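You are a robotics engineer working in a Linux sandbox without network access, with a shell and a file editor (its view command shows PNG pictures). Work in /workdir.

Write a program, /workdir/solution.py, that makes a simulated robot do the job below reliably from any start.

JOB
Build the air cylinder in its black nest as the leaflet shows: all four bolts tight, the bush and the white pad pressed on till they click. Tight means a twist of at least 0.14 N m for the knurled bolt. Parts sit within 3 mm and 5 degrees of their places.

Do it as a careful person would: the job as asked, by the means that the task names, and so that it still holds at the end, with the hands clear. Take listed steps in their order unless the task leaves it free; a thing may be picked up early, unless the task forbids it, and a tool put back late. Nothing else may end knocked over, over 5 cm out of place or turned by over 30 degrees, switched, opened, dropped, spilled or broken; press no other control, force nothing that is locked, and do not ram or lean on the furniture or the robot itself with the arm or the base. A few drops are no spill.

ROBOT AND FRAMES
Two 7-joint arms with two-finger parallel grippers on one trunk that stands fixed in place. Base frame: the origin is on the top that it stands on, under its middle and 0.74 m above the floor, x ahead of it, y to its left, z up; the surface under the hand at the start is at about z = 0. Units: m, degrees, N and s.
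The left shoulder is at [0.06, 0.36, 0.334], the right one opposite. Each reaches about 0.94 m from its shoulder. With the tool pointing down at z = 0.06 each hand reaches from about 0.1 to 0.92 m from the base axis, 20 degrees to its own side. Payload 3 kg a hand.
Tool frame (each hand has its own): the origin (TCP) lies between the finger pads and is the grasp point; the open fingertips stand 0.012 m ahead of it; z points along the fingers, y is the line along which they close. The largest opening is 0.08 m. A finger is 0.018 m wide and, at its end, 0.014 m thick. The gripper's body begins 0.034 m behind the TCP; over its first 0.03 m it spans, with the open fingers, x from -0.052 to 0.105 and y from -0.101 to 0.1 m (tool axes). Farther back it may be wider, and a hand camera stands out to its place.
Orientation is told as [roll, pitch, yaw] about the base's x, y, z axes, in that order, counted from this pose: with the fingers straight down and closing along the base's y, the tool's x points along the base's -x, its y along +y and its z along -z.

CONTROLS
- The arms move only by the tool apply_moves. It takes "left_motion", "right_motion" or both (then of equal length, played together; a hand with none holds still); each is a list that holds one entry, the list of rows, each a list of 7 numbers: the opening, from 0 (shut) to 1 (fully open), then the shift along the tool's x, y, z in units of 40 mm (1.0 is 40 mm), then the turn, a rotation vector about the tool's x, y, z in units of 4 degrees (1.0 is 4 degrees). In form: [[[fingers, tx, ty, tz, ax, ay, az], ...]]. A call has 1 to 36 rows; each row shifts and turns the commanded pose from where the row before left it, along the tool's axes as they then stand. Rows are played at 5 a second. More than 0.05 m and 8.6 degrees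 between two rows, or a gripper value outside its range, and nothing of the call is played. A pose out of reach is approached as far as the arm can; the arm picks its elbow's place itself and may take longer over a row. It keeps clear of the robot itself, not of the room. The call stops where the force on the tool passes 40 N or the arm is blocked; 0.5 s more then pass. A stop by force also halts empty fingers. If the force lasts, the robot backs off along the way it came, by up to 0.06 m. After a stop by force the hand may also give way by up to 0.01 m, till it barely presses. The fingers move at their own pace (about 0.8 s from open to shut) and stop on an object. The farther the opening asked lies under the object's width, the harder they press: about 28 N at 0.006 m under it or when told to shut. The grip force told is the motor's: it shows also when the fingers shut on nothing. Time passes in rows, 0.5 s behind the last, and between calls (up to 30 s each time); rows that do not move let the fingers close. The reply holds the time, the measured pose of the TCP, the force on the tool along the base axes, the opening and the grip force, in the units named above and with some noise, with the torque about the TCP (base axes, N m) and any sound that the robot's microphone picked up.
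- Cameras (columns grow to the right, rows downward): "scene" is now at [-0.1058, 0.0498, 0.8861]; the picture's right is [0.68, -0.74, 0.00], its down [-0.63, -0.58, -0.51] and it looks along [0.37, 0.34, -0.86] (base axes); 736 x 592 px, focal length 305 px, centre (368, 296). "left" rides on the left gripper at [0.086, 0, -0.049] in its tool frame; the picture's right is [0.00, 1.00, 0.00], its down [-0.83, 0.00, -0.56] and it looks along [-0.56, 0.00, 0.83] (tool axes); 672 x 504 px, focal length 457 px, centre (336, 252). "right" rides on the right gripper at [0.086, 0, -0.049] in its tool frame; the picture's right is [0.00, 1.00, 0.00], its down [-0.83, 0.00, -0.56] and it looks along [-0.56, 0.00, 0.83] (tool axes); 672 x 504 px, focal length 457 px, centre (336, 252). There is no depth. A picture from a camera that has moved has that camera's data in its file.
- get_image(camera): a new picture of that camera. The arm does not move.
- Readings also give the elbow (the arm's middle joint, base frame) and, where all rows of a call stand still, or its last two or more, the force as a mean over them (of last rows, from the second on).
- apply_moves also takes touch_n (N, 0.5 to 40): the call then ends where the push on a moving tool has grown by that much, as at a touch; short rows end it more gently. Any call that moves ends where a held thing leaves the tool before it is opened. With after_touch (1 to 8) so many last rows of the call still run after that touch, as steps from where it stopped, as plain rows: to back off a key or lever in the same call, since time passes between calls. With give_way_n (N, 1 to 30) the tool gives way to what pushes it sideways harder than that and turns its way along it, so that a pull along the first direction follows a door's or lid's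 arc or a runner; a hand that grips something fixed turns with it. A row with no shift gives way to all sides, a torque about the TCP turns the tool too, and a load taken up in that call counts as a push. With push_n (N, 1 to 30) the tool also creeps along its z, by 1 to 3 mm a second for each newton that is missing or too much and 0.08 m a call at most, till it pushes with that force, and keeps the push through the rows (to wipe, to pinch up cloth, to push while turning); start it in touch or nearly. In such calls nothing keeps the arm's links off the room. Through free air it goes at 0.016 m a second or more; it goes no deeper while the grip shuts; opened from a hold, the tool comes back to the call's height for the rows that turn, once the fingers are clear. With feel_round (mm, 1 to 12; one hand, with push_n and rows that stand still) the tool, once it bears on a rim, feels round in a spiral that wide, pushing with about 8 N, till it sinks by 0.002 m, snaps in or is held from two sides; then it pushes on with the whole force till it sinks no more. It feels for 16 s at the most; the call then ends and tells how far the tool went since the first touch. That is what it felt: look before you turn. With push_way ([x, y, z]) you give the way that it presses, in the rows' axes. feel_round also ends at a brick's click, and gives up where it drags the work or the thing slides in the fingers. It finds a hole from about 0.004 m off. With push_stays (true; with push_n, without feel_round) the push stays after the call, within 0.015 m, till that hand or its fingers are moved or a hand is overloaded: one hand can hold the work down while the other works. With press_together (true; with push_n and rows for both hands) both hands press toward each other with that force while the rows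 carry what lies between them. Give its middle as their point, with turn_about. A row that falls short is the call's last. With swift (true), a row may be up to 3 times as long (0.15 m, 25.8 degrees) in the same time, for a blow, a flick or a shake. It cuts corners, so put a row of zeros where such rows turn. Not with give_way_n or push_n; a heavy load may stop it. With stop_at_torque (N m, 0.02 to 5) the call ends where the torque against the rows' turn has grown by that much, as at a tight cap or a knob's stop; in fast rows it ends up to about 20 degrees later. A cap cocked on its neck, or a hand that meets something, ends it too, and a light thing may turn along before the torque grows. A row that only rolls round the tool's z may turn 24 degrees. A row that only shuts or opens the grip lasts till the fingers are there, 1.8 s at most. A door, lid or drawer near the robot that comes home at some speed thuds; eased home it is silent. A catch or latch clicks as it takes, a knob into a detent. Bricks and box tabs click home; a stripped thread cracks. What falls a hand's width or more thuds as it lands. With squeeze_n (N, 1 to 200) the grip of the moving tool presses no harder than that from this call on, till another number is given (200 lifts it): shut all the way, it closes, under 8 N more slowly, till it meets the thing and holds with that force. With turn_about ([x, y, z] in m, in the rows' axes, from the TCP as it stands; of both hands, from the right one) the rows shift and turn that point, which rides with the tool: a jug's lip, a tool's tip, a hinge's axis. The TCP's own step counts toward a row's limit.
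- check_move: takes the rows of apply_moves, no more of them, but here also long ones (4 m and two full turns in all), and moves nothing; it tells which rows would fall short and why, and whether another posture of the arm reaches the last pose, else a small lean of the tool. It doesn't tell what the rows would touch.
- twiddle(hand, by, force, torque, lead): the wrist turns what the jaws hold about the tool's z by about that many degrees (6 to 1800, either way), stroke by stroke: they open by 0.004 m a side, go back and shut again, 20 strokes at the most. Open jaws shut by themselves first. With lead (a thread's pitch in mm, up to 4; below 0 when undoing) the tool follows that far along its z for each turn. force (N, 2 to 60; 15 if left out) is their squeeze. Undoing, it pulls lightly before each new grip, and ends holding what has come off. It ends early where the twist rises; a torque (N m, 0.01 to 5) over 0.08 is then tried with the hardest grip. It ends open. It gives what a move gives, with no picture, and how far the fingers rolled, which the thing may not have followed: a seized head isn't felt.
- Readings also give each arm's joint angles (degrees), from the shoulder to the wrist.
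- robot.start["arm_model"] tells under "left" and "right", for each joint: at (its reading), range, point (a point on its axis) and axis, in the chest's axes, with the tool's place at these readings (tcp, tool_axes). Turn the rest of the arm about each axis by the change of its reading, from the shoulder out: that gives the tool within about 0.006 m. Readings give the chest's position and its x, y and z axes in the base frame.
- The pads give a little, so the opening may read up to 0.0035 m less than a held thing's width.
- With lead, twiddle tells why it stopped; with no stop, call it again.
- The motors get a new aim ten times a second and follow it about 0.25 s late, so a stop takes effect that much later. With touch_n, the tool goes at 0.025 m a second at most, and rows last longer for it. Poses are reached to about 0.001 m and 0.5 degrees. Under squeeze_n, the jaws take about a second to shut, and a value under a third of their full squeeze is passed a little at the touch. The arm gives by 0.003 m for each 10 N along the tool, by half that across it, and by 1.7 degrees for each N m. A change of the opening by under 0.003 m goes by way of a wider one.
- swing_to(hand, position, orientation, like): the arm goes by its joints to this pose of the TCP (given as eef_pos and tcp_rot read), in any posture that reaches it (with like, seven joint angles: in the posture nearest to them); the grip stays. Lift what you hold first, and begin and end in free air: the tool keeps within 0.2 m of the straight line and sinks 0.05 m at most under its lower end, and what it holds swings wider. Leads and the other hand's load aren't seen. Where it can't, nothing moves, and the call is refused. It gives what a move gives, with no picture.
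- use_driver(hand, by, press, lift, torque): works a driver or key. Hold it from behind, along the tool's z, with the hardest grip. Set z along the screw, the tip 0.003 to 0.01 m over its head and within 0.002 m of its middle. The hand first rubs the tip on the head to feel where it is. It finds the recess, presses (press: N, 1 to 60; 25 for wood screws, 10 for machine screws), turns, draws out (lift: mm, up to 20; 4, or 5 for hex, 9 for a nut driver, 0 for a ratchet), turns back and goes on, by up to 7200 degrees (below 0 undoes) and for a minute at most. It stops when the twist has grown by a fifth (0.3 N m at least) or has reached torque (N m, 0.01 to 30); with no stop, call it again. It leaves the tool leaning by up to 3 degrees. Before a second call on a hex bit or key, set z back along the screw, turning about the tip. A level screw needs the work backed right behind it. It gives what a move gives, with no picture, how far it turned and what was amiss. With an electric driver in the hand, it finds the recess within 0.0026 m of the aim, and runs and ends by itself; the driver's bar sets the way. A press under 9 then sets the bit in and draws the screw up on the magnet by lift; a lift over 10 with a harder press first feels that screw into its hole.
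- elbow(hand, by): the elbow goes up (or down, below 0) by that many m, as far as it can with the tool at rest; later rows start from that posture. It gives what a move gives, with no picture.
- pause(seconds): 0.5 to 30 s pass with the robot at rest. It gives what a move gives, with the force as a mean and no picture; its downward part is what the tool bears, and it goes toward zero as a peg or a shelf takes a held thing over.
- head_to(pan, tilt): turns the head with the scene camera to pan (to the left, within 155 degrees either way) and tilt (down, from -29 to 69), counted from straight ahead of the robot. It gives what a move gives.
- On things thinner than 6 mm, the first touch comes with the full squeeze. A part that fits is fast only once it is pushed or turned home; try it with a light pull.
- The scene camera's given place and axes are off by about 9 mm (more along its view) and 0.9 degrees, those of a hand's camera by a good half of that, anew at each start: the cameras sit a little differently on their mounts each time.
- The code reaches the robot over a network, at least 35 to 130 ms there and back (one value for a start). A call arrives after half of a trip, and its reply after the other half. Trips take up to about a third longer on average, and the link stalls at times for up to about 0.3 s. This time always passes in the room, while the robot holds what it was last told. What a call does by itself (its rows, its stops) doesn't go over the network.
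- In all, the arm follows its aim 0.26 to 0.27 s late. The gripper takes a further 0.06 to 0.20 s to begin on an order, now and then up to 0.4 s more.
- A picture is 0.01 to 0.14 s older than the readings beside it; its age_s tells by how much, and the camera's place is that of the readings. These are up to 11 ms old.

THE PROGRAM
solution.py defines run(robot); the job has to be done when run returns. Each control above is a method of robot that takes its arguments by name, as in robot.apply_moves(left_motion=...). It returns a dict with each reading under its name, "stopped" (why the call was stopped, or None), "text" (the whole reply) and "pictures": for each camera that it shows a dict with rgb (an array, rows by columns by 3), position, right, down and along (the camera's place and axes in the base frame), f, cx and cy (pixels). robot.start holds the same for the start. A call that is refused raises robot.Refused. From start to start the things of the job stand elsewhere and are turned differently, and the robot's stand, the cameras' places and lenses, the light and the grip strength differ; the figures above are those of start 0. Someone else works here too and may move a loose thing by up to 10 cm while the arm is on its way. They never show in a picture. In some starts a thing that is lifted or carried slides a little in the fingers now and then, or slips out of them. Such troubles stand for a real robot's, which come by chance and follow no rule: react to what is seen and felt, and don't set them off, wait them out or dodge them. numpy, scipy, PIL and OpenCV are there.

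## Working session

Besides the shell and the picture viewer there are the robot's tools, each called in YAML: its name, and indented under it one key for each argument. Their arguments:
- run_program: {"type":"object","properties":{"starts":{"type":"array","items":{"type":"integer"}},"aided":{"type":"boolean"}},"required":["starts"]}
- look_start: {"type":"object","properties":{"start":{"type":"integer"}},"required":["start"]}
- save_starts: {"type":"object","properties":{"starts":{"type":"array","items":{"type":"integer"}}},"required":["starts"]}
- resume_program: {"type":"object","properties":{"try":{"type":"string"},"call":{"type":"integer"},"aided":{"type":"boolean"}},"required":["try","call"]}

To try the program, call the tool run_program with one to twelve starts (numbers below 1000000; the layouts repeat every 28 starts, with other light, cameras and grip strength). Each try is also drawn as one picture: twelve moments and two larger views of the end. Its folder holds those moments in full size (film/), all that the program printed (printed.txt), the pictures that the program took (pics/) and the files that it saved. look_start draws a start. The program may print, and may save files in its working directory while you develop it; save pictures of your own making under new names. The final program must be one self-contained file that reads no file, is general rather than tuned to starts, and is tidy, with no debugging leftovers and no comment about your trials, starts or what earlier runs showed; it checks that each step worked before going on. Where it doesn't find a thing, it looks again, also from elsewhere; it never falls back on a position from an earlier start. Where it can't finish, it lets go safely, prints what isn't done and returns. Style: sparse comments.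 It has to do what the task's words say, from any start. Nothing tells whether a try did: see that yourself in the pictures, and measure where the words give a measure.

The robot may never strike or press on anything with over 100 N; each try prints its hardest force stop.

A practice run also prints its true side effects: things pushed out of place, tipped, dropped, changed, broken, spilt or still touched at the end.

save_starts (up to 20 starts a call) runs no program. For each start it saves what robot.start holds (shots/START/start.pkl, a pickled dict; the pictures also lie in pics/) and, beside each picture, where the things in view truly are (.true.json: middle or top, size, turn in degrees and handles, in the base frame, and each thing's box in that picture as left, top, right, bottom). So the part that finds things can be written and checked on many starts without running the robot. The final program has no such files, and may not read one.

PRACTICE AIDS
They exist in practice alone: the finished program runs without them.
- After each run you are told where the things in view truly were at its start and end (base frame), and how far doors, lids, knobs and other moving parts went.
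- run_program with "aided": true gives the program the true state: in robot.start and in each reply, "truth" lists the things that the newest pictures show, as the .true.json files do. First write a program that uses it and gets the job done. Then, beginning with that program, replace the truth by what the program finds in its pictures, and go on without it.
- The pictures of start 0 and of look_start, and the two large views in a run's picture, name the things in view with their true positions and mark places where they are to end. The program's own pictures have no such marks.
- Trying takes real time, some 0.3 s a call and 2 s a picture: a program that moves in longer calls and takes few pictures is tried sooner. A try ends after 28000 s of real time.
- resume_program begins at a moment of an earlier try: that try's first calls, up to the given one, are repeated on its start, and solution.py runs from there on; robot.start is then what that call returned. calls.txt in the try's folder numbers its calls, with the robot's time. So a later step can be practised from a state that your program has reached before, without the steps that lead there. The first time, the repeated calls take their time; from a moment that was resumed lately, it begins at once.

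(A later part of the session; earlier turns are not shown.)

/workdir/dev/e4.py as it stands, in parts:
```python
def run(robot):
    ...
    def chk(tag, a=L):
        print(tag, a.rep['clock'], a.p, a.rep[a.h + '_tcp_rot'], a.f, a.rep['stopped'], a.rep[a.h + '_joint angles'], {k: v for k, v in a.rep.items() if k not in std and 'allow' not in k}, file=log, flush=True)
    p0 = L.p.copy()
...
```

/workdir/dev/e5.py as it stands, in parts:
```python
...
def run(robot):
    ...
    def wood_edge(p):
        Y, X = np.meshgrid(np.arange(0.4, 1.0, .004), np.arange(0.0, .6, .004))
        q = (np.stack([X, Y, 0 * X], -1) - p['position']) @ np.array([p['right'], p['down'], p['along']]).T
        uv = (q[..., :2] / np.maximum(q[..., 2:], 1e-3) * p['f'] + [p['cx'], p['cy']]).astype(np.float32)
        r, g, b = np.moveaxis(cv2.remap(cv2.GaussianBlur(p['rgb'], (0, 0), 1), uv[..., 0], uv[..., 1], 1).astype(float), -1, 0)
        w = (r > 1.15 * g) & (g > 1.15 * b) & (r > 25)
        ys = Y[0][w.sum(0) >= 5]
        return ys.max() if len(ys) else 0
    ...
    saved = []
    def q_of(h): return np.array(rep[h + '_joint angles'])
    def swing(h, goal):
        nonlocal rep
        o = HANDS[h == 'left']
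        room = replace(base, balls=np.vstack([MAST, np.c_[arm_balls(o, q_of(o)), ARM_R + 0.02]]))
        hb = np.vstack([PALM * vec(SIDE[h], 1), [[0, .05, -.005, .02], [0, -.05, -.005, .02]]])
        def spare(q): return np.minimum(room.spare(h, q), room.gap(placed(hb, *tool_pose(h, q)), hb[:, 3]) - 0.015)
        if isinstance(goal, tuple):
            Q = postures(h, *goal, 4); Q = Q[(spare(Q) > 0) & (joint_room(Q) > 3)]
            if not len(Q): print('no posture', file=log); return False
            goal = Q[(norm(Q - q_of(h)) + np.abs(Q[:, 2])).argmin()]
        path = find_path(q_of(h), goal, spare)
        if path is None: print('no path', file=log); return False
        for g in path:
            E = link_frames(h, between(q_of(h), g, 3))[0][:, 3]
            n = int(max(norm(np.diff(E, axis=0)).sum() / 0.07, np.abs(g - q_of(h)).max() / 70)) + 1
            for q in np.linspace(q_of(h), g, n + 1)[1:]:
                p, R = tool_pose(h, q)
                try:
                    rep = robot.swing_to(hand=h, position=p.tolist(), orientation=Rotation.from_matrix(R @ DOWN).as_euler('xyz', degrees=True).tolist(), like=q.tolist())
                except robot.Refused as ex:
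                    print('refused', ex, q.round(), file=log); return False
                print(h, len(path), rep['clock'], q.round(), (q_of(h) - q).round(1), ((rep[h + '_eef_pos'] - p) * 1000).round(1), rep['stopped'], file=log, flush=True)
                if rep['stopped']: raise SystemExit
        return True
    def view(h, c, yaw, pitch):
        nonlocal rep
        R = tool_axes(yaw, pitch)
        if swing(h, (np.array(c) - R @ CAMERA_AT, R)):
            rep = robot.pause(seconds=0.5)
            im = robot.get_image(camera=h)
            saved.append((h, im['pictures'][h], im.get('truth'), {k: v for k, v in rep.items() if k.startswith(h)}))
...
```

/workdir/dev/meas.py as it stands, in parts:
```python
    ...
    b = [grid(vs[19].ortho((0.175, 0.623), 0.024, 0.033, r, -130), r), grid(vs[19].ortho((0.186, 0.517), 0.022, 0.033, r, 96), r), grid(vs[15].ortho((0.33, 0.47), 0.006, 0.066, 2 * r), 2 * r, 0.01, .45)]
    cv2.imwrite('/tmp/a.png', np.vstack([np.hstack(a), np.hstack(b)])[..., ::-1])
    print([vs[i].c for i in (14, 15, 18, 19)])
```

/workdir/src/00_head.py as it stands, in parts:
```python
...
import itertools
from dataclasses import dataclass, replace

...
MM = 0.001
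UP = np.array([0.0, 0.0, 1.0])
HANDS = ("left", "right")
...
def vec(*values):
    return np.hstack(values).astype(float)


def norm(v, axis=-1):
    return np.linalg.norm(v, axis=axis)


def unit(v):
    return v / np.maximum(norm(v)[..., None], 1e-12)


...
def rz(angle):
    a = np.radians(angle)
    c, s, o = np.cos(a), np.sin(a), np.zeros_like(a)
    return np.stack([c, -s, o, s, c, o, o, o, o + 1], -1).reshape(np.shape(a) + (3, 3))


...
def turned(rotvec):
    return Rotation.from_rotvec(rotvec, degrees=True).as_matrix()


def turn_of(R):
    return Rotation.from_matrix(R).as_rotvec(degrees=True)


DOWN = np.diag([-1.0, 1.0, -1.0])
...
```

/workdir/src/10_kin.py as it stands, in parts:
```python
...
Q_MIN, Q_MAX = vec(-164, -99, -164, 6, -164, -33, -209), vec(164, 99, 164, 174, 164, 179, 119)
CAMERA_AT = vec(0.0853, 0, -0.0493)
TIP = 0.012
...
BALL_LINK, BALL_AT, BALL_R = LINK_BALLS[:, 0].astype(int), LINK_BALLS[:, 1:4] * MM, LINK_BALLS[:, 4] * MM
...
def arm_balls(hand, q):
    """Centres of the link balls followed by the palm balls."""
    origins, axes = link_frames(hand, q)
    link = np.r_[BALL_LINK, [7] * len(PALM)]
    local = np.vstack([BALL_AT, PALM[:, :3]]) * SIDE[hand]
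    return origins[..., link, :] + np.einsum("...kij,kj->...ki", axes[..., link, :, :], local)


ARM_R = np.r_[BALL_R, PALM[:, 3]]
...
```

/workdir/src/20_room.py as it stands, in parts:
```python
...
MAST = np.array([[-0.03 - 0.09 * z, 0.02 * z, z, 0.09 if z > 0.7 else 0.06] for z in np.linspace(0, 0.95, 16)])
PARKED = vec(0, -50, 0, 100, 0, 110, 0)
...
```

```bash
cd /workdir
sed -i 's/CAMERA_AT = vec(0.0853, 0, -0.0493)/CAMERA_AT = vec(0.086, 0, -0.049)/' src/10_kin.py
cat > src/30_shapes.py <<'E'
# ---------------------------------------------------------------- the things' shapes

@dataclass
class Solid:
    """A rectangle grown by a radius that changes with the height; a cylinder if the rectangle is a point."""
    radii: np.ndarray
    heights: np.ndarray
    at: np.ndarray
    half: np.ndarray

    def holds(self, points, skin):
        off = np.abs(points[..., :2] - self.at) - self.half
        aside = norm(np.maximum(off, 0)) + np.minimum(off.max(-1), 0)
        z = points[..., 2]
        return ((aside < np.interp(z, self.heights, self.radii) + skin)
                & (z > self.heights[0] - skin) & (z < self.heights[-1] + skin))

    def rims(self):
        """Points of the level edges, each followed by the edge's direction."""
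        found = []
        for r, z in zip(self.radii, self.heights):
            if not self.half.any():
                for a in np.linspace(0, 2 * np.pi, 4 * int(4 + r / MM / 2), endpoint=False):
                    found.append(vec(self.at + r * vec(np.cos(a), np.sin(a)), z, -np.sin(a), np.cos(a), 0))
                continue
            for out, side in itertools.product(np.eye(2), (1, -1)):
                along = out[::-1]
                for s in np.linspace(-0.9, 0.9, int(self.half @ along / MM / 2) + 2):
                    offset = side * out * (self.half + r) + s * along * self.half
                    found.append(vec(self.at + offset, z, along, 0))
        return found

    def flanks(self, eye):
        """The same for the upright outlines of a round solid as seen from a point."""
        found = []
        to_eye = eye[:2] - self.at
        for k in np.nonzero((np.diff(self.heights) > 3 * MM) & (np.diff(self.radii) == 0))[0]:
            r, low, high = self.radii[k], *self.heights[k:k + 2]
            if self.half.any() or norm(to_eye) < 1.5 * r:
                continue
            for a in np.arctan2(to_eye[1], to_eye[0]) + vec(1, -1) * np.arccos(r / norm(to_eye)):
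                for z in np.linspace(low, high, int(np.sqrt((high - low) / MM) * 2) + 3)[1:-1]:
                    found.append((self.at[0] + r * np.cos(a), self.at[1] + r * np.sin(a), z, 0, 0, 1))
        return found


def solid(*profile, at=(0, 0), half=(0, 0)):
    """From (radius, height) pairs, going up, in mm."""
    return Solid(*np.transpose(profile) * MM, vec(at) * MM, vec(half) * MM)


class Shape:
    def __init__(self, bodies, hollows=()):
        self.bodies, self.hollows = bodies, hollows
        self.height = max(s.heights[-1] for s in bodies)
        self.radius = max(norm(np.abs(s.at) + s.half) + s.radii.max() for s in bodies)
        self.rims = np.array([row for s in (*bodies, *hollows) for row in s.rims()])

    def holds(self, points):
        inside = np.any([s.holds(points, -0.15 * MM) for s in self.bodies], 0)
        for s in self.hollows:
            inside[inside] = ~s.holds(points[inside], 0.15 * MM)
        return inside


CORNERS = np.array([[1, 1], [-1, -1], [1, -1], [-1, 1]])
BOLT_HOLES = 21.5 * CORNERS

SHAPES = {
    "nest": Shape([solid((0, 0), (0, 8), half=(48, 58)),
                   *[solid((0, 8), (0, 18), at=at, half=half) for at, half in (
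                       ((34, 0), (4, 29)), ((0, 34), (29, 4)), ((0, -34), (29, 4)),
                       ((-32.5, 20), (2.5, 9)), ((-32.5, -20), (2.5, 9)))]]),
    "rear head": Shape([solid((2, 0), (2, 24), half=(27, 27)), solid((0, 7), (0, 17), at=(-36.5, 0), half=(7.5, 5))],
                       [solid((13.5, 14), (13.5, 18), (19.5, 18), (19.5, 22.5), (21, 24)),
                        *[solid((3, 4), (3, 21.5), (5.5, 24), at=at) for at in BOLT_HOLES]]),
    "cushion ring": Shape([solid((13, 0), (13, 10))], [solid((4.8, 0), (4.8, 10))]),
    "barrel": Shape([solid((19, 0), (19, 70))], [solid((16.25, 0), (16.25, 70))]),
    "piston": Shape([solid((15.5, 0), (15.5, 14), (5, 14), (5, 110), (3.5, 112))]),
    "magnet ring": Shape([solid((14, 0), (14, 9))], [solid((5.5, 0), (5.5, 9))]),
    "spring": Shape([solid((10.7, 0), (10.7, 40))], [solid((8.7, 0), (8.7, 40))]),
    "front head": Shape([solid((2, 0), (2, 22), half=(27, 27))],
                        [solid((8, 0), (8, 20.8), (9.25, 22)),
                         *[solid((3.3, 0), (3.3, 21), (4.4, 22), at=at) for at in BOLT_HOLES]]),
    "bush": Shape([solid((8, 0), (8, 12), (12, 12), (12, 21))], [solid((5.3, 0), (5.3, 21))]),
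    "bolt": Shape([solid((3, 0), (3, 102), (6, 102), (6, 108), (9, 108), (9, 122))]),
    "wiper ring": Shape([solid((10, 0), (10, 9))], [solid((6, 0), (6, 9))]),
    "pad": Shape([solid((11, 0), (11, 21))]),
    "bolt block": Shape([solid((0, 0), (0, 55), half=(85, 18))]),
}


@dataclass(eq=False)
class Thing:
    """A shape at a place: the middle of its foot, and its axes."""
    kind: str
    at: np.ndarray
    axes: np.ndarray

    @property
    def shape(self):
        return SHAPES[self.kind]

    @property
    def axis(self):
        return self.axes[:, 2]

    @property
    def middle(self):
        return self.at + self.axis * self.shape.height / 2

    @property
    def top(self):
        return self.at + self.axis * self.shape.height

    @property
    def yaw(self):
        return np.degrees(np.arctan2(self.axes[1, 0], self.axes[0, 0]))

    @property
    def size(self):
        return np.hypot(self.shape.radius, self.shape.height / 2)

    def local(self, points):
        return (points - self.at) @ self.axes

    def moved(self, twist):
        """Shifted, and turned about its middle by a rotation vector."""
        turn = turned(twist[3:])
        return Thing(self.kind, self.middle + twist[:3] + turn @ (self.at - self.middle), turn @ self.axes)

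    def edges(self, eye):
        rows = np.vstack([self.shape.rims, *[row for s in self.shape.bodies for row in s.flanks(self.local(eye))]])
        return self.at + rows[:, :3] @ self.axes.T, rows[:, 3:] @ self.axes.T

    def hides(self, points, eye):
        ray, to_middle = unit(eye - points), self.middle - points
        nearest = (to_middle * ray).sum(-1)
        chord = np.sqrt(np.maximum(self.size ** 2 - (to_middle ** 2).sum(-1) + nearest ** 2, 0))
        first, last = np.maximum(nearest - chord, 0), nearest + chord
        hit = last > first
        along = first[hit, None] + (last - first)[hit, None] * np.linspace(0.02, 1, 48) ** 1.6
        hit[hit] = self.shape.holds(self.local(points[hit, None] + along[..., None] * ray[hit, None])).any(-1)
        return hit


def standing(kind, xy, yaw=0.0, z=0.0):
    return Thing(kind, vec(xy[:2], z), rz(yaw))


E
cat > src/40_view.py <<'E'
# ---------------------------------------------------------------- pictures

LENS_DOUBT = vec(5 * MM, 5 * MM, 7 * MM, 0.7, 0.7, 0.7, 0.01)
FINGER = MM * np.array([[x, y, z] for x in (-11, 11) for y, z in ((-2, 13), (15, 13), (-2, -22), (29, -22))])


class View:
    """A hand camera's picture. Its lens, shared by all that camera's views, holds the mount's errors:
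    a shift and a turn in the camera's axes, and the focal length's relative error."""

    def __init__(self, picture, lens, mount, opening, balls):
        self.rgb = np.ascontiguousarray(picture["rgb"])
        self.given_at = vec(picture["position"])
        self.given_axes = turned(turn_of(np.transpose([picture[k] for k in ("right", "down", "along")])))
        self.given_f, self.centre = picture["f"], vec(picture["cx"], picture["cy"]) - 0.5
        self.lens, self.opening, self.balls = lens, opening, balls
        self.tool = self.given_axes @ mount.T
        self.tcp = self.given_at - self.tool @ CAMERA_AT

    def camera(self, change=0.0):
        lens = self.lens + change
        return (self.given_at + self.given_axes @ lens[:3], self.given_axes @ turned(lens[3:6]),
                self.given_f * (1 + lens[6]))

    @property
    def eye(self):
        return self.camera()[0]

    def project(self, points, change=0.0):
        eye, axes, f = self.camera(change)
        seen = (points - eye) @ axes
        return seen[..., :2] / np.maximum(seen[..., 2:], MM) * f + self.centre

    def rays(self, pixels, change=0.0):
        _, axes, f = self.camera(change)
        return unit((pixels - self.centre) / f @ axes[:, :2].T + axes[:, 2])

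    def sample(self, image, pixels, smooth=cv2.INTER_LINEAR):
        grid = np.float32(pixels).reshape(len(pixels), -1, 2)
        return cv2.remap(image, grid, None, smooth).reshape(pixels.shape[:-1] + image.shape[2:])

    def open_pixels(self):
        """Where the picture shows neither the fingers nor the rest of the robot."""
        mask = np.zeros(self.rgb.shape[:2], np.uint8)
        mask[2:-2, 2:-2] = 1
        for side in (1, -1):
            corners = self.tcp + (FINGER + vec(0, self.opening / 2, 0)) * vec(1, side, 1) @ self.tool.T
            cv2.fillConvexPoly(mask, cv2.convexHull(np.int32(self.project(corners).round())), 0)
        eye, axes, _ = self.camera()
        around = np.linspace(0, 2 * np.pi, 16)[:, None]
        for ball in self.balls[(self.balls[:, :3] - eye) @ axes[:, 2] > self.balls[:, 3]]:
            u = unit(np.cross(ball[:3] - eye, axes[:, 0]))
            v = unit(np.cross(ball[:3] - eye, u))
            outline = self.project(ball[:3] + ball[3] * (u * np.cos(around) + v * np.sin(around)))
            cv2.fillConvexPoly(mask, np.int32(np.clip(outline, -3e4, 3e4)), 0)
        return mask

    def shows(self, points):
        return self.sample(self.open_pixels(), self.project(points), cv2.INTER_NEAREST) > 0

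    @cached_property
    def features(self):
        grey = np.uint8(255 * (cv2.cvtColor(self.rgb, cv2.COLOR_RGB2GRAY) / 255) ** 0.7)
        mask = cv2.erode(self.open_pixels(), np.ones((15, 15)))
        points, looks = cv2.SIFT_create(1200, enable_precise_upscale=True).detectAndCompute(grey, mask)
        return np.array([point.pt for point in points]), looks


def matched_pixels(a, b):
    if min(len(a.features[0]), len(b.features[0])) < 2:
        return np.zeros((2, 0, 2))
    pairs = [(m.queryIdx, m.trainIdx) for m, second in cv2.BFMatcher().knnMatch(a.features[1], b.features[1], k=2)
             if m.distance < 0.75 * second.distance]
    i, j = np.reshape(pairs, (-1, 2)).astype(int).T
    return np.array([a.features[0][i], b.features[0][j]])


def calibrate(views, lenses):
    """Sets the lenses so that the rays to features that two views share meet."""
    pairs = [(a, b, matched_pixels(a, b)) for a, b in itertools.combinations(views, 2) if norm(a.eye - b.eye) > 0.02]

    def misses(a, b, pixels):
        base, first, second = unit(b.eye - a.eye), a.rays(pixels[0]), b.rays(pixels[1])
        across = np.cross(base, first), np.cross(base, second)
        return (across[0] * second).sum(1) / np.hypot(norm(across[0]), norm(across[1])) * a.given_f

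    def residuals(x, scale):
        for lens, values in zip(lenses, x.reshape(-1, 7)):
            lens[:] = values * LENS_DOUBT
        miss = np.hstack([misses(*pair) for pair in pairs]) / scale
        return np.r_[np.sign(miss) * np.sqrt(np.log1p(miss ** 2)), x]

    x = (np.array(lenses) / LENS_DOUBT).ravel()
    for scale in (4, 1, 0.3):
        pairs = [(a, b, pixels[:, np.abs(misses(a, b, pixels)) < 6 * scale]) for a, b, pixels in pairs]
        x = least_squares(residuals, x, args=(scale,), diff_step=1e-3, ftol=1e-5, max_nfev=15).x
        residuals(x, scale)


# ---------------------------------------------------------------- fitting shapes to edges

PROBE = 0.5


class Edges:
    """The visible edge points of a thing in a view, with the picture's contrast across each of them."""

    def __init__(self, thing, view, others, reach):
        eye = view.eye
        points, directions = thing.edges(eye)
        keep = view.shows(points)
        for other in (thing, *others):
            keep[keep] = ~other.hides(points[keep], eye)
        self.thing, self.view, self.points = thing, view, points[keep]
        self.pixels = view.project(self.points)
        along = unit(view.project(self.points + 0.1 * MM * directions[keep]) - self.pixels)
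        self.across = along[:, ::-1] * (1, -1)
        self.count = int(reach * view.given_f / norm(thing.middle - eye) / PROBE) + 8
        self.contrast = np.zeros((len(self.points), 2 * self.count + 1))
        if len(self.points):
            steps = np.arange(-self.count, self.count + 1)[:, None] * PROBE
            line = self.pixels[:, None] + steps * self.across[:, None]
            image = np.sqrt(np.float32(view.rgb) + 10)
            colour = np.mean([view.sample(image, line + k * along[:, None]) for k in (-1.2, 0, 1.2)], 0)
            slope = norm(ndimage.gaussian_filter1d(colour, 0.6 / PROBE, axis=1, order=1)) / PROBE
            shown = ndimage.minimum_filter1d(view.sample(view.open_pixels(), line, cv2.INTER_NEAREST), 5, axis=1)
            self.contrast = shown * slope / (slope + 1.0)

    def slopes(self, twists):
        """How far each point goes across its edge, in pixels, under each twist of the thing."""
        arms = self.points - self.thing.middle
        shifts = twists[:, None, :3] + np.cross(np.radians(twists[:, None, 3:]), arms)
        return ((self.view.project(self.points + 0.01 * shifts) - self.pixels) * self.across).sum(-1).T / 0.01

    def lens_slopes(self):
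        return np.transpose([((self.view.project(self.points, 0.01 * change) - self.pixels) * self.across).sum(-1)
                             for change in np.diag(LENS_DOUBT)]) / 0.01

    def support(self, offsets):
        """Summed contrast for each column of offsets."""
        index = np.clip(np.round(offsets / PROBE).astype(int) + self.count, 0, 2 * self.count)
        return np.take_along_axis(self.contrast, index, 1).sum(0)

    def nearest(self, offsets, width):
        """The offset of the edge that the picture shows near each given one, and its weight."""
        left, here, right = self.contrast[:, :-2], self.contrast[:, 1:-1], self.contrast[:, 2:]
        bend = np.minimum(left - 2 * here + right, -1e-9)
        places = (np.arange(1 - self.count, self.count) + (left - right) / bend / 2) * PROBE
        weight = (here > left) * (here >= right) * here ** 2 / (1 + ((places - offsets[:, None]) / width) ** 2) ** 2
        best = np.arange(len(weight)), weight.argmax(1)
        return places[best], weight[best]


def twists(shifts=(), turns=()):
    return np.array([vec(shift, 0, 0, 0) for shift in shifts] + [vec(0, 0, 0, turn) for turn in turns])


def level(shift, turn=0.0):
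    """The ways in which a standing thing may be off."""
    return twists(shift * np.eye(3)[:2], [turn * UP] * bool(turn))


def fit(thing, views, doubts, others=(), searched=3):
    """The thing where its edges match the pictures best, and their mean contrast there.

    Doubts are twists that span how far it may be off; the first few are searched through."""
    spans = norm(doubts[:, :3]) + np.radians(norm(doubts[:, 3:])) * thing.size
    seen = [Edges(thing, view, others, norm(spans)) for view in views]
    seen = [edges for edges in seen if len(edges.points) > 8]
    if not seen:
        return thing, 0.0
    slopes = [edges.slopes(doubts) for edges in seen]
    pixels = np.percentile(np.abs(np.vstack(slopes)), 90, axis=0)[:searched]
    counts = np.ceil(pixels / max(0.7, (np.prod(2 * pixels + 1) / 15000) ** (1 / len(pixels)))).astype(int)
    axes = [np.linspace(-1, 1, 2 * n + 1) for n in counts] + [[0.0]] * (len(doubts) - len(counts))
    trials = np.reshape(np.meshgrid(*axes), (len(doubts), -1))
    x = trials[:, np.argmax(sum(edges.support(J @ trials) for edges, J in zip(seen, slopes)))]
    for _ in range(2):
        guess = thing.moved(x @ doubts)
        seen = [Edges(guess, edges.view, others, 0) for edges in seen]
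        slopes = [edges.slopes(doubts) for edges in seen]
        J, step = np.vstack(slopes), np.zeros(len(x))
        for width in (2.0, 1.5, 1.2, 1.0, 1.0):
            found, weight = np.hstack([edges.nearest(part @ step, width) for edges, part in zip(seen, slopes)])
            step = np.linalg.solve(J.T * weight @ J + np.eye(len(x)), J.T * weight @ found - x)
        x = x + step
    return thing.moved(x @ doubts), float(np.sqrt(weight).sum() / max(len(weight), 1))


E
sed -i 's/^from dataclasses import dataclass, replace/from dataclasses import dataclass, replace\nfrom functools import cached_property/' src/00_head.py
cat > dev/lib.py <<'E'
import glob, pickle, time, sys
for _f in sorted(glob.glob('/workdir/src/*.py')): exec(compile(open(_f).read(), _f, 'exec'))
np.set_printoptions(suppress=True, precision=2, linewidth=170)
NAMES = {'cylinder barrel': 'barrel', 'return spring': 'spring', 'guide bush': 'bush', 'knurled bolt': 'bolt', 'clamp pad': 'pad'}
def rot_of(r, h): return Rotation.from_euler('xyz', r[h + '_tcp_rot'], degrees=True).as_matrix() @ DOWN
_a = np.radians(34.15)
MOUNT0 = np.array([[0, 1, 0], [-np.cos(_a), 0, -np.sin(_a)], [-np.sin(_a), 0, np.cos(_a)]]).T
def truth_things(tl):
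    out = []
    for t in tl:
        k = NAMES.get(t['name'], t['name'])
        if k not in SHAPES: continue
        c = np.array(t['centre']); yaw = t['yaw']
        if k == 'rear head': yaw = yaw + 90; c = c + rz(yaw) @ vec(.0075, 0, 0)
        th = standing(k, c, yaw, t['foot_top_z'][0])
        if not any(o.kind == k and norm(o.at - th.at) < .01 for o in out): out.append(th)
    return out
def load(n):
    st, S = pickle.load(open(f'/workdir/data/s{n}.pkl', 'rb'))
    lenses = {h: np.zeros(7) for h in HANDS}; views = []; tl = list(st['truth'])
    for h, p, t, r in S:
        o = HANDS[h == 'left']
        balls = np.vstack([MAST, np.c_[arm_balls(h, np.array(r[h + '_joint angles'])), ARM_R][:len(BALL_R)], np.c_[arm_balls(o, PARKED), ARM_R]])
        v = View(p, lenses[h], MOUNT0, r[h + '_width'], balls); v.hand = h; views.append(v); tl += t
    return st, views, lenses, truth_things(tl), tl
def crop(view, things, others=(), size=400, pad=1.3, draw=True, centre=None, half=None, gam=.6):
    c = view.project(things[0].middle if centre is None else centre); h = (half or things[0].size * pad) * view.given_f / ((things[0].middle - view.eye) @ view.camera()[1][:, 2])
    g = np.linspace(-h, h, size); uv = np.stack(np.meshgrid(c[0] - g, c[1] - g), -1)
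    im = view.sample(view.rgb, uv, cv2.INTER_CUBIC); im = np.uint8(255 * (im / 255) ** gam)
    if draw:
        for t in things:
            for p in (c + h - Edges(t, view, [o for o in [*others, *things] if o is not t], 0).pixels) / (2 * h) * (size - 1):
                cv2.circle(im, tuple(np.int32(p * 16)), 12, (255, 0, 255), -1, cv2.LINE_AA, 4)
    return im
def sheet(ims, cols, out='/tmp/a.png'):
    ims = list(ims) + [0 * ims[0]] * (-len(ims) % cols)
    cv2.imwrite(out, np.vstack([np.hstack(ims[i:i + cols]) for i in range(0, len(ims), cols)])[..., ::-1])
def label(im, s):
    im = np.ascontiguousarray(im); cv2.putText(im, str(s), (3, 12), 0, .42, (255, 255, 0), 1); return im
E
cat > /tmp/t.py <<'E'
exec(open('/workdir/dev/lib.py').read())
A=[]
for n in range(28):
    st,S=pickle.load(open(f'/workdir/data/s{n}.pkl','rb'))
    A.append(np.mean([turn_of(MOUNT0.T@rot_of(r,h).T@np.array([p['right'],p['down'],p['along']]).T) for h,p,t,r in S],0))
print(np.mean(A,0).round(3).tolist(),np.std(A,0))
for n in range(4):
    st, views, lenses, things, tl = load(n); t0=time.time()
    calibrate(views[:6],[lenses['left']]); print(lenses['left']*[1e3,1e3,1e3,1,1,1,100])
    calibrate(views,list(lenses.values())); print(*[l*[1e3,1e3,1e3,1,1,1,100] for l in lenses.values()], time.time()-t0)
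    t0=time.time(); D=[]
    for t in things:
        f,q=fit(t,views,level(.003,3*('head' in t.kind)),[o for o in things if o is not t]); D.append([*(f.at-t.at)[:2]*1000,q])
    D=np.array(D); print(D.T, D.mean(0), time.time()-t0)
E
python /tmp/t.py
```

```text
[-0.062, 0.01, -0.0] [0.04 0.04 0.05]
[-2.41  3.29  5.32  0.17 -0.    0.32 -0.25]
[-2.7   3.06  3.65  0.07  0.04  0.29  0.36] [-0.96  0.16  2.62 -0.2   0.1   0.12 -0.31] 4.196003437042236
[[ 0.35 -0.01  0.03 -0.85 -0.64 -0.67 -0.57 -0.09 -0.52 -0.39  0.46 -0.54 -1.01 -0.75 -0.9 ]
 [-0.61 -0.4  -0.19 -0.6  -1.07 -0.42 -1.1   0.64 -0.31 -1.31 -1.94 -1.21  0.13  0.03 -0.08]
 [ 0.52  0.51  0.46  0.45  0.52  0.48  0.51  0.48  0.49  0.45  0.42  0.42  0.52  0.51  0.56]] [-0.41 -0.56  0.49] 3.697543144226074
[ 3.87 -0.49  2.42 -0.24  0.1   0.14  0.18]
[ 4.05 -1.39  2.19 -0.3   0.08  0.11  0.14] [-3.58 -3.12 10.61 -0.12 -0.24  0.06  0.1 ] 5.227638483047485
[[-0.85 -0.62  0.02 -0.45 -0.1  -0.76 -0.1  -0.86 -0.94 -0.35 -0.41 -0.3  -1.07  0.14 -0.32]
 [ 0.4   0.69  0.31  0.76 -0.12  1.2   0.3   0.81  0.25 -0.51  1.01  0.82  0.68  0.64  0.66]
 [ 0.38  0.49  0.5   0.46  0.51  0.4   0.43  0.46  0.48  0.45  0.39  0.42  0.4   0.41  0.4 ]] [-0.46  0.53  0.44] 3.452178716659546
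[ 1.49  3.7  -2.61 -0.12 -0.   -0.36 -0.27]
[ 1.22  2.46 -6.58 -0.27  0.02 -0.37  0.63] [-2.55 -4.31 -4.79  0.02  0.09  0.14 -0.53] 4.806447267532349
[[-0.87 -0.54 -1.1  -1.15 -1.17 -0.3  -0.47 -0.16 -0.71 -0.09  0.1  -0.34 -0.71 -1.26 -0.83]
 [-0.22 -0.48 -0.65  0.07  0.06 -0.07 -0.17  0.65 -0.6  -0.57 -0.53 -0.95  0.2  -0.38 -0.1 ]
 [ 0.46  0.52  0.41  0.39  0.47  0.44  0.54  0.42  0.41  0.39  0.39  0.39  0.42  0.49  0.51]] [-0.64 -0.25  0.44] 3.4513094425201416
[-2.25 -1.15 -9.2   0.15 -0.12 -0.04  0.16]
[-1.82 -0.8  -7.25  0.21 -0.17 -0.04 -0.31] [ 7.09 -7.69  0.85  0.07  0.18  0.32 -0.05] 3.656388282775879
[[-0.49 -0.9  -0.73 -0.21 -0.37 -0.43 -0.93  0.09  0.25 -0.26 -0.48  0.02 -0.45 -0.78  0.01]
 [-0.08 -0.16 -0.97  0.31 -0.13  0.02 -0.23 -0.1   0.51  0.31  0.6  -0.33  0.08 -0.3  -0.04]
 [ 0.36  0.43  0.35  0.38  0.5   0.43  0.49  0.43  0.35  0.37  0.37  0.35  0.32  0.38  0.41]] [-0.38 -0.03  0.4 ] 3.7166824340820312
```

```bash
cd /workdir && cat > /tmp/t.py <<'E'
exec(open('/workdir/dev/lib.py').read())
def ba(views, lenses, things, extra=()):
    pairs = [(a, b, matched_pixels(a, b)) for a, b in itertools.combinations(views, 2) if norm(a.eye - b.eye) > 0.02]
    def misses(a, b, pixels):
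        base, first, second = unit(b.eye - a.eye), a.rays(pixels[0]), b.rays(pixels[1])
        across = np.cross(base, first), np.cross(base, second)
        return (across[0] * second).sum(1) / np.hypot(norm(across[0]), norm(across[1])) * a.given_f
    pairs = [(a, b, pixels[:, np.abs(misses(a, b, pixels)) < 2]) for a, b, pixels in pairs]
    at0=[v.given_at.copy() for v in views]
    N=14+8
    def put(x):
        for lens, values in zip(lenses, x[:14].reshape(-1, 7)): lens[:] = values * LENS_DOUBT
        for v,a in zip(views,at0):
            k=14+3*(v.hand=='right'); v.given_at=a+x[k:k+3]*MM; v.centre=vec(335.5,251.5)+x[20:22]
    x=np.r_[(np.array(lenses) / LENS_DOUBT).ravel(),np.zeros(8)]
    prior=np.r_[np.ones(14),[1e6]*8]; prior[list(extra)]=0.1
    for it in range(3):
        put(x)
        things=[fit(t,views,level(.002,2*('head' in t.kind or 'block' in t.kind)),[o for o in things if o is not t])[0] for t in things] if it==0 else things
        E=[[Edges(t,v,[o for o in things if o is not t],0) for v in views] for t in things]
        E=[[e for e in es if len(e.points)>8] for es in E]
        def f(x):
            put(x); return [np.hstack([misses(*p) for p in pairs])]+[np.hstack([((e.view.project(e.points)-e.pixels)*e.across).sum(1) for e in es]) for es in E]
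        r0=f(x); Js=[f(x+d*1e-3) for d in np.eye(N)]; put(x)
        J=[np.transpose([(j[k]-r0[k])*1e3 for j in Js]) for k in range(len(r0))]
        w=1/(.3**2+r0[0]**2)
        H=J[0].T*w@J[0]+np.diag(prior); g=-J[0].T*w@r0[0]-prior*x
        back=[]
        for t,es,Jl in zip(things,E,J[1:]):
            d=level(.002,2*('head' in t.kind or 'block' in t.kind)); Jt=np.vstack([e.slopes(d) for e in es])
            fo,w=np.hstack([e.nearest(np.zeros(len(e.points)),1.0) for e in es]); w=w*10
            A=np.linalg.inv(Jt.T*w@Jt+np.eye(len(d))); B=Jt.T*w@Jl; b=Jt.T*w@fo
            H+=Jl.T*w@Jl-B.T@A@B; g+=Jl.T*w@fo-B.T@A@b; back.append((A,B,b,d))
        s=np.linalg.solve(H,g); x=x+s
        things=[t.moved(A@(b-B@s)@d) for t,(A,B,b,d) in zip(things,back)]
    put(x)
    for v,a in zip(views,at0): v.given_at=a
    return x,things
for n in map(int,sys.argv[1:]):
    st, views, lenses, things, tl = load(n); t0=time.time()
    S=pickle.load(open(f'/workdir/data/s{n}.pkl','rb'))[1]
    bias=np.array([(v.tcp-r[h+'_eef_pos'])*1000 for v,(h,p,t,r) in zip(views,S)])
    things=[t for t in things if t.kind not in('bolt','spring','bolt block')]
    calibrate(views,list(lenses.values()))
    print(n,'cam-read',bias[:6].mean(0),bias[6:].mean(0))
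    for ex in ((),(16,19,14,15),):
        x,T=ba(views,list(lenses.values()),things,ex)
        D=np.array([(a.at-b.at)[:2]*1000 for a,b in zip(T,things)])
        print('  ',*[l*[1e3,1e3,1e3,1,1,1,100] for l in lenses.values()],x[list(ex)],'err',D.mean(0),D.std(0))
E
sed -i 's/np.radians(34.15)/np.radians(34.09)/' dev/lib.py
(python /tmp/t.py 0 1 2 3 > /tmp/o1 &  python /tmp/t.py 5 9 12 13 > /tmp/o2; wait); cat /tmp/o1 /tmp/o2
```

```text
0 cam-read [-0.15 -0.79  0.78] [ 0.18 -0.81  0.07]
   [-1.8   2.54  4.45  0.03 -0.09  0.31  0.19] [-0.23  0.25  1.65 -0.17  0.01  0.12 -0.11] [] err [-0.53 -0.58] [0.41 0.34]
   [-1.74  2.74  4.56  0.04 -0.11  0.32  0.07] [ 0.73  0.59  0.36 -0.14 -0.08  0.11  0.24] [-0.59  0.53  0.05  0.28] err [-0.39 -0.43] [0.41 0.3 ]
1 cam-read [-0.21  0.26  0.47] [-0.48  0.07  0.1 ]
   [ 4.11 -0.07  2.99 -0.17  0.07  0.11 -0.13] [-4.51 -2.38  7.19 -0.04 -0.14  0.09  0.8 ] [] err [-0.32  0.39] [0.37 0.38]
   [ 3.73  0.36  2.04 -0.13  0.12  0.11  0.06] [-5.08 -1.9   6.1   0.02 -0.08  0.07  1.1 ] [-0.11  0.41 -0.22 -0.2 ] err [-0.44  0.21] [0.36 0.4 ]
2 cam-read [-0.23 -0.57  0.61] [ 0.07 -0.71  0.07]
   [ 0.98  2.47 -5.11 -0.27  0.06 -0.37  0.33] [-2.48 -3.93 -4.54  0.04  0.08  0.1  -0.49] [] err [-0.78 -0.21] [0.33 0.26]
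   [ 0.92  2.47 -4.12 -0.27  0.07 -0.36  0.06] [-2.47 -3.76 -4.24  0.04  0.06  0.1  -0.58] [-0.35 -0.44  0.33 -0.31] err [-0.48 -0.49] [0.33 0.29]
3 cam-read [-0.19  0.15  0.56] [-0.32 -0.06  0.02]
   [-2.32 -1.22 -9.18  0.15 -0.11 -0.04  0.11] [ 7.53 -7.77 -0.47  0.04  0.13  0.29  0.22] [] err [-0.42 -0.17] [0.31 0.24]
   [-2.52 -0.92 -8.76  0.17 -0.08 -0.03 -0.03] [ 7.43 -7.85  0.19  0.03  0.14  0.29  0.13] [-0.15  0.31 -0.05 -0.18] err [-0.4 -0.3] [0.32 0.25]
5 cam-read [-0.49  0.02  0.7 ] [-0.47 -0.24 -0.02]
   [-3.12 -0.85  1.56 -0.28 -0.38  0.43  0.26] [-4.31 -1.65  0.55 -0.01 -0.33  0.51 -0.09] [] err [-0.77 -0.46] [0.3 0.3]
   [-3.24 -0.8   0.99 -0.26 -0.36  0.44  0.37] [-4.41 -1.85  0.1  -0.03 -0.32  0.52  0.09] [ 0.27  0.67  0.07 -0.04] err [-0.78 -0.44] [0.29 0.27]
9 cam-read [-0.06 -0.34  0.46] [ 0.2  -0.49 -0.01]
   [ 3.13  0.57  3.2  -0.06  0.04 -0.01 -0.09] [ 3.45 -2.28 11.48  0.05  0.31 -0.49  0.03] [] err [-0.37 -1.25] [0.42 0.35]
   [ 3.05  0.57  2.4  -0.06  0.04 -0.02  0.08] [ 3.74 -2.36 10.96  0.04  0.28 -0.5   0.14] [-0.03  0.01  0.03  0.19] err [-0.38 -1.13] [0.41 0.36]
12 cam-read [0.37 0.58 0.47] [ 0.28  0.8  -0.1 ]
   [ 4.12 -2.42 -9.9  -0.71 -0.21  0.28  0.34] [-6.64  1.19 -2.84 -0.64  0.26  0.22  0.51] [] err [-0.56  1.21] [0.23 0.36]
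   [  4.11  -1.77 -10.21  -0.65  -0.21   0.3    0.32] [-6.53  0.76 -2.97 -0.68  0.25  0.22  0.62] [-0.58  0.27 -0.11  0.05] err [-0.52  1.19] [0.23 0.35]
13 cam-read [ 0.67 -0.14  0.66] [0.75 0.04 0.16]
   [-3.25  1.23  0.37 -0.15  0.55 -0.02  0.36] [ 2.64 -2.58 -0.25 -0.45  0.53  0.15  0.74] [] err [ 0.5  -0.21] [0.45 0.56]
   [-3.39  1.42  0.63 -0.11  0.56 -0.01  0.2 ] [ 2.51 -2.79  0.02 -0.48  0.55  0.16  0.72] [-0.18  0.49  0.27  0.17] err [ 0.53 -0.05] [0.41 0.57]
```

```bash
cd /workdir && cp /tmp/t.py dev/ba0.py && cat > /tmp/t.py <<'E'
exec(open('/workdir/dev/lib.py').read())
st, views, lenses, things, tl = load(3)
ims=[cv2.resize(np.uint8(255*(v.rgb[370:,:]/255)**.6),None,fx=2,fy=2,interpolation=cv2.INTER_CUBIC) for v in (views[1],views[7])]
for g in ('0.5','0.25','0.0'):
    p=pickle.load(open(f'runs/005_start0/g{g}.pkl','rb'))['pictures']['left']['rgb']
    ims.append(cv2.resize(np.uint8(255*(p[370:,:]/255)**.6),None,fx=2,fy=2,interpolation=cv2.INTER_CUBIC))
sheet(ims,1)
E
python /tmp/t.py
```

```text
(no output)
```

View /tmp/a.png

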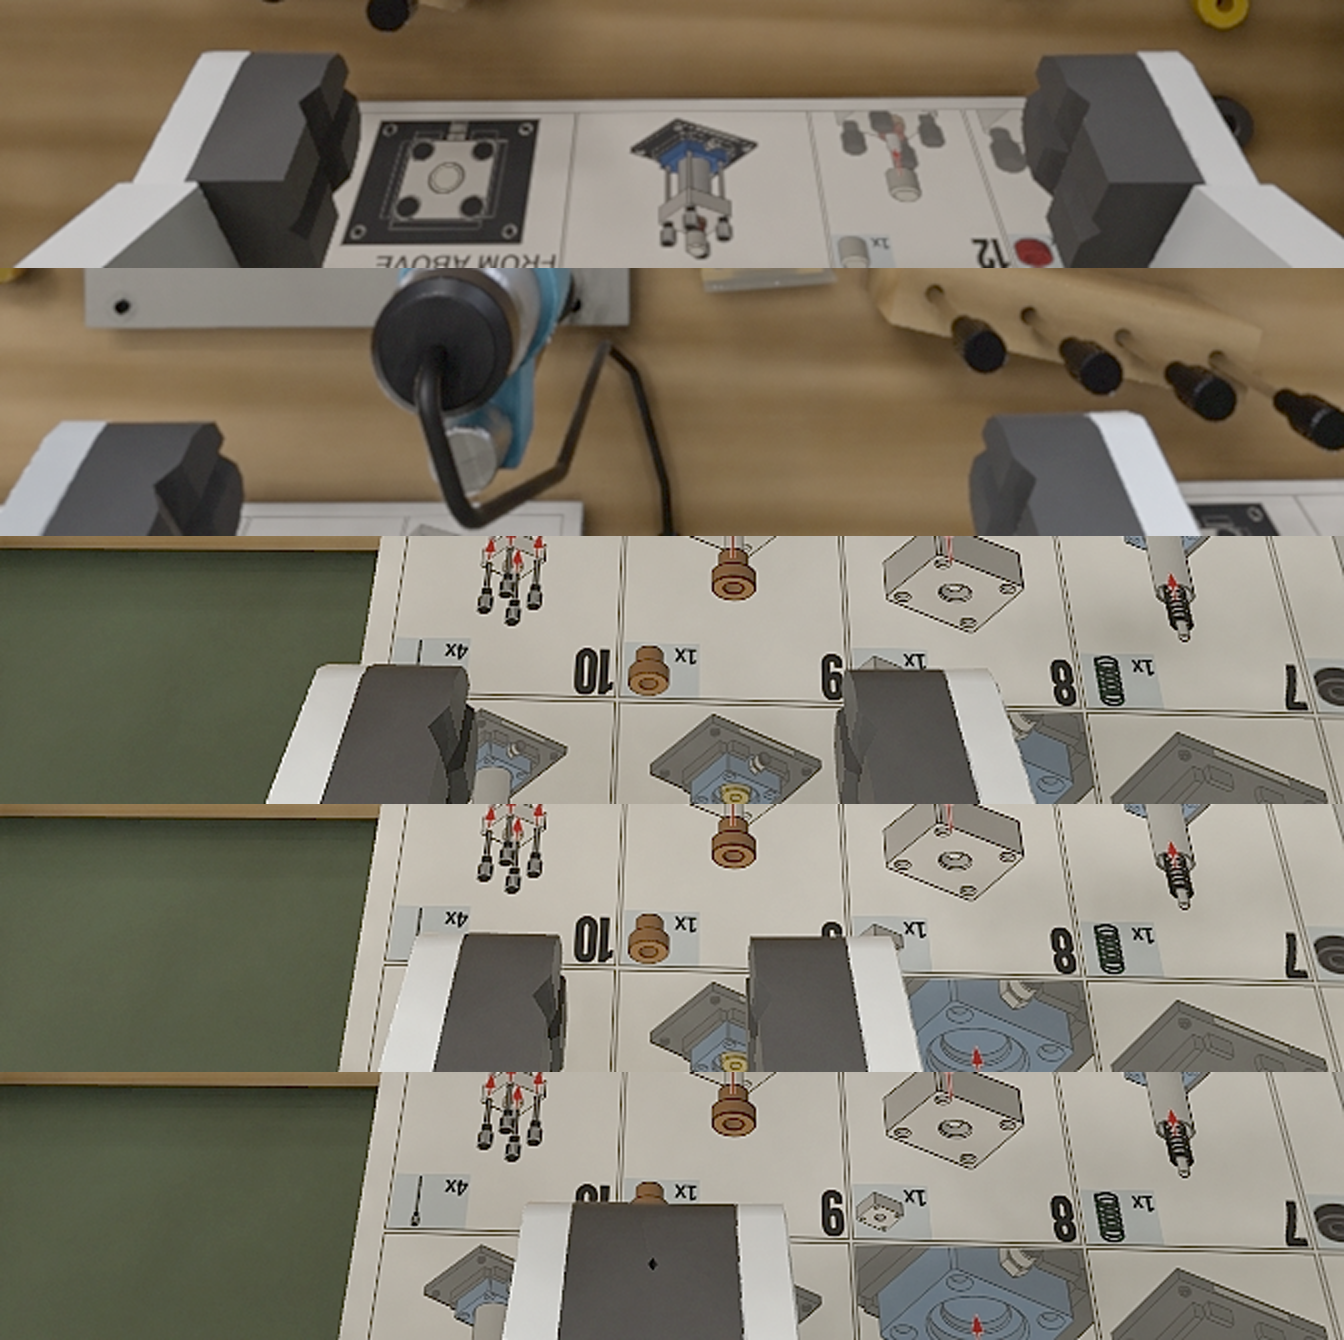

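```bash
cd /workdir && python - <<'E'
s=open('dev/ba0.py').read()
s=s[:s.index('for n in map')]+'''
for n in map(int,sys.argv[1:]):
    st, views, lenses, things, tl = load(n); t0=time.time()
    things=[t for t in things if t.kind not in('bolt','spring','bolt block')]
    calibrate(views,list(lenses.values()))
    x,T=ba(views,list(lenses.values()),things,())
    pickle.dump((lenses,[(t.kind,t.at,t.yaw) for t in T]),open(f'/workdir/data/ba{n}.pkl','wb'))
'''
open('/tmp/t.py','w').write(s)
s=open('dev/lib.py').read()
s=s.replace("    return st, views, lenses,","""    for h in HANDS:
        b = np.mean([v.tcp - r[h + '_eef_pos'] for v, (g, p, t, r) in zip(views, S) if g == h], 0)
        for v in views:
            if v.hand == h: v.tcp -= b; v.given_at -= b
    return st, views, lenses,""")
open('dev/lib.py','w').write(s)
E
export OMP_NUM_THREADS=1; time (python /tmp/t.py $(seq 0 13) &  python /tmp/t.py $(seq 14 27); wait)
cat > /tmp/t2.py <<'E'
exec(open('/workdir/dev/lib.py').read())
R=[]
for n in range(28):
    st, views, lenses, things, tl = load(n)
    L=pickle.load(open(f'/workdir/data/ba{n}.pkl','rb'))[0]
    for h in HANDS:
        lenses[h][:]=L[h]; vs=[v for v in views if v.hand==h]; row=[]
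        for s in (1,-1):
            Y,Z=np.meshgrid(np.arange(43,53,.05),np.arange(4,17,.05))
            ims=np.array([v.sample(np.sqrt(np.float32(v.rgb)+10),v.project(v.tcp+np.stack([9+0*Y,s*Y,Z],-1)*MM@v.tool.T),cv2.INTER_CUBIC) for v in vs])
            gy=ndimage.gaussian_filter1d(ims[:,:100].mean((0,1,3)),3,order=1); y=Y[0,gy.argmax()]
            gz=norm(ndimage.gaussian_filter1d(ims[:,:,20:150],3,axis=1,order=1)).mean((0,2)); z=Z[gz.argmax(),0]
            row+=[y,z]
        R.append(row+list((vs[0].eye-vs[0].tcp)@vs[0].tool*1000)+[np.mean([v.opening for v in vs])*1000]+list(L[h]*[1e3,1e3,1e3,1,1,1,100]))
R=np.array(R)
for a in (R[0::2],R[1::2]): print(a.mean(0)); print(a.std(0))
print(np.abs(R[:,8:]).max(0))
print(((R[:,0]+R[:,2])/2).std(),((R[:,0]-R[:,2])/2).std(),(R[:,1]-R[:,3]).std())
E
python /tmp/t2.py
```

```text
[ 49.46   9.77  49.48   9.85  86.47  -0.25 -48.46  80.02  -0.25  -0.69   0.19  -0.13   0.06  -0.01   0.09]
[0.51 0.47 0.84 0.47 4.29 2.56 4.97 0.16 2.56 3.25 5.7  0.31 0.31 0.34 0.3 ]
[ 49.34   9.94  49.43   9.82  85.05  -0.32 -47.45  79.95  -0.32  -0.08   1.81  -0.03   0.06  -0.03   0.12]
[1.01 1.18 1.   1.16 4.85 3.37 5.81 0.14 3.37 3.64 6.64 0.27 0.38 0.34 0.59]
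[ 7.42  8.12 16.22  0.69  1.04  0.82  2.3 ]
0.7199280496574741 0.48323289479527193 0.15722400502182204
real	1m48.695s
user	3m31.769s
sys	0m3.033s
```

```bash
cd /workdir && python - <<'E'
s=open('src/40_view.py').read()
a=s.index('def matched_pixels'); b=s.index('# ---------------------------------------------------------------- fitting')
s=s[:a]+s[b:]
s=s.replace("LENS_DOUBT = vec(5 * MM, 5 * MM, 7 * MM, 0.7, 0.7, 0.7, 0.01)","LENS_DOUBT = vec(4 * MM, 4 * MM, 7 * MM, 0.4, 0.4, 0.4, 0.005)")
s+='''# ---------------------------------------------------------------- calibrating the hand cameras

def pad_edges(view):
    """The open pads' tips and their borders on the fingers."""
    return Thing("pads", view.tcp, view.tool)


def matched_pixels(a, b):
    if min(len(a.features[0]), len(b.features[0])) < 2:
        return np.zeros((2, 0, 2))
    pairs = [(m.queryIdx, m.trainIdx) for m, second in cv2.BFMatcher().knnMatch(a.features[1], b.features[1], k=2)
             if m.distance < 0.75 * second.distance]
    i, j = np.reshape(pairs, (-1, 2)).astype(int).T
    return np.array([a.features[0][i], b.features[0][j]])


def ray_misses(a, b, pixels):
    base, first, second = unit(b.eye - a.eye), a.rays(pixels[0]), b.rays(pixels[1])
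    across = np.cross(base, first), np.cross(base, second)
    return (across[0] * second).sum(1) / np.hypot(norm(across[0]), norm(across[1])) * a.given_f


def calibrate(views, lenses):
    """Sets the lenses so that rays to features which two views share meet, and the pads are where they show."""
    pairs = [(a, b, matched_pixels(a, b)) for a, b in itertools.combinations(views, 2) if norm(a.eye - b.eye) > 0.02]

    def errors(x, marks):
        for lens, values in zip(lenses, x.reshape(-1, 7)):
            lens[:] = values * LENS_DOUBT
        return np.hstack([ray_misses(*pair) for pair in pairs] + [
            ((edges.view.project(edges.points) - edges.pixels) * edges.across).sum(1) - found
            for edges, found in marks])

    def improve(scales, marks=()):
        x = (np.array(lenses) / LENS_DOUBT).ravel()
        error = errors(x, marks)
        J = np.transpose([errors(x + change / 100, marks) - error for change in np.eye(len(x))]) * 100
        step = np.zeros(len(x))
        for scale in np.repeat(scales, 8):
            weight = scale ** 2 / (scale ** 2 + (error + J @ step) ** 2) ** 2 * 8
            step = -np.linalg.solve(J.T * weight @ J + np.eye(len(x)), J.T * weight @ error + x)
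        return errors(x + step, marks)

    improve((12, 6, 3, 1.5))
    for lens in lenses:
        own = [view for view in views if view.lens is lens]
        doubts = [twists(4 * MM * view.given_axes.T) for view in own]
        lens[:3] += np.median([(view.tcp - fit(pad_edges(view), [view], doubt)[0].at) @ view.given_axes
                               for view, doubt in zip(own, doubts)], 0)
    for _ in range(2):
        pads = [Edges(pad_edges(view), view, (), 0) for view in views]
        error = improve((2, 1), [(edges, edges.nearest(np.zeros(len(edges.points)), 2)[0]) for edges in pads])
    return np.count_nonzero(np.abs(error) < 1)


'''
open('src/40_view.py','w').write(s)
s=open('src/30_shapes.py').read()
s=s.replace('''    def __init__(self, bodies, hollows=()):''','''    def __init__(self, bodies, hollows=(), rims=None):''')
s=s.replace("self.rims = np.array([row","self.rims = np.array(rims or [row")
s=s.replace('''half=(85, 18))]),
''','''half=(85, 18))]),
    "pads": Shape([solid((0, 0), (0, 1))], rims=[
        *[vec(MM * vec(9, side * 49.45, z), 0, 0, 1) for side in (1, -1) for z in np.linspace(2, 8, 8)],
        *[vec(MM * vec(9, side * y, 9.85), 0, 1, 0) for side in (1, -1) for y in np.linspace(44, 52, 8)]]),
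''')
open('src/30_shapes.py','w').write(s)
E
cat > /tmp/t.py <<'E'
exec(open('/workdir/dev/lib.py').read())
U=[1e3,1e3,1e3,1,1,1,100]
for n in map(int,sys.argv[1:]):
    st, views, lenses, things, tl = load(n); t0=time.time()
    L,T=pickle.load(open(f'/workdir/data/ba{n}.pkl','rb'))
    a=calibrate(views[:6],[lenses['left']]); b=calibrate(views[6:],[lenses['right']]); one={h:lenses[h].copy() for h in HANDS}
    calibrate(views,list(lenses.values()))
    pickle.dump(lenses,open(f'/workdir/data/cal{n}.pkl','wb'))
    print(n,a,b,*np.round(np.r_[(lenses['left']-L['left'])*U,(lenses['right']-L['right'])*U,(lenses['left']-one['left'])*U,(lenses['right']-one['right'])*U, lenses['left'][6]*100,lenses['right'][6]*100,time.time()-t0],3))
E
export OMP_NUM_THREADS=1; (python /tmp/t.py $(seq 0 13) >/tmp/o1 &  python /tmp/t.py $(seq 14 27) >/tmp/o2; wait); cat /tmp/o1 /tmp/o2 | python -c "
import numpy as np,sys
np.set_printoptions(suppress=True, precision=2, linewidth=250)
a=np.loadtxt(sys.stdin); print(a[:,1:3].min(0),a[:,1:3].mean(0))
for k in range(5): b=a[:,3+7*k:10+7*k]; print(b.mean(0),b.std(0),np.abs(b).max(0))"
```

```text
[195. 137.] [371.75 307.61]
[ 0.06 -0.4  -0.36 -0.04 -0.   -0.    0.15] [0.49 0.65 1.6  0.08 0.06 0.02 0.38] [1.2  1.93 4.41 0.22 0.15 0.04 1.02]
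[ 0.04 -0.68 -0.43 -0.07 -0.    0.    0.17] [0.77 0.98 3.2  0.13 0.09 0.02 0.77] [2.61 2.52 8.93 0.36 0.31 0.06 2.18]
[-0.01  0.14 -0.69  0.01  0.   -0.01  0.16] [0.42 0.66 1.82 0.08 0.05 0.03 0.44] [0.97 1.96 5.29 0.24 0.12 0.06 1.27]
[ 0.3  -0.58 -0.03 -0.06 -0.03  0.01  0.  ] [0.86 1.26 2.79 0.15 0.09 0.03 0.62] [3.34 4.12 8.3  0.47 0.31 0.1  1.61]
[0.24 0.3  1.41] [0.35 0.65 0.09] [1.15 1.64 1.61]
```

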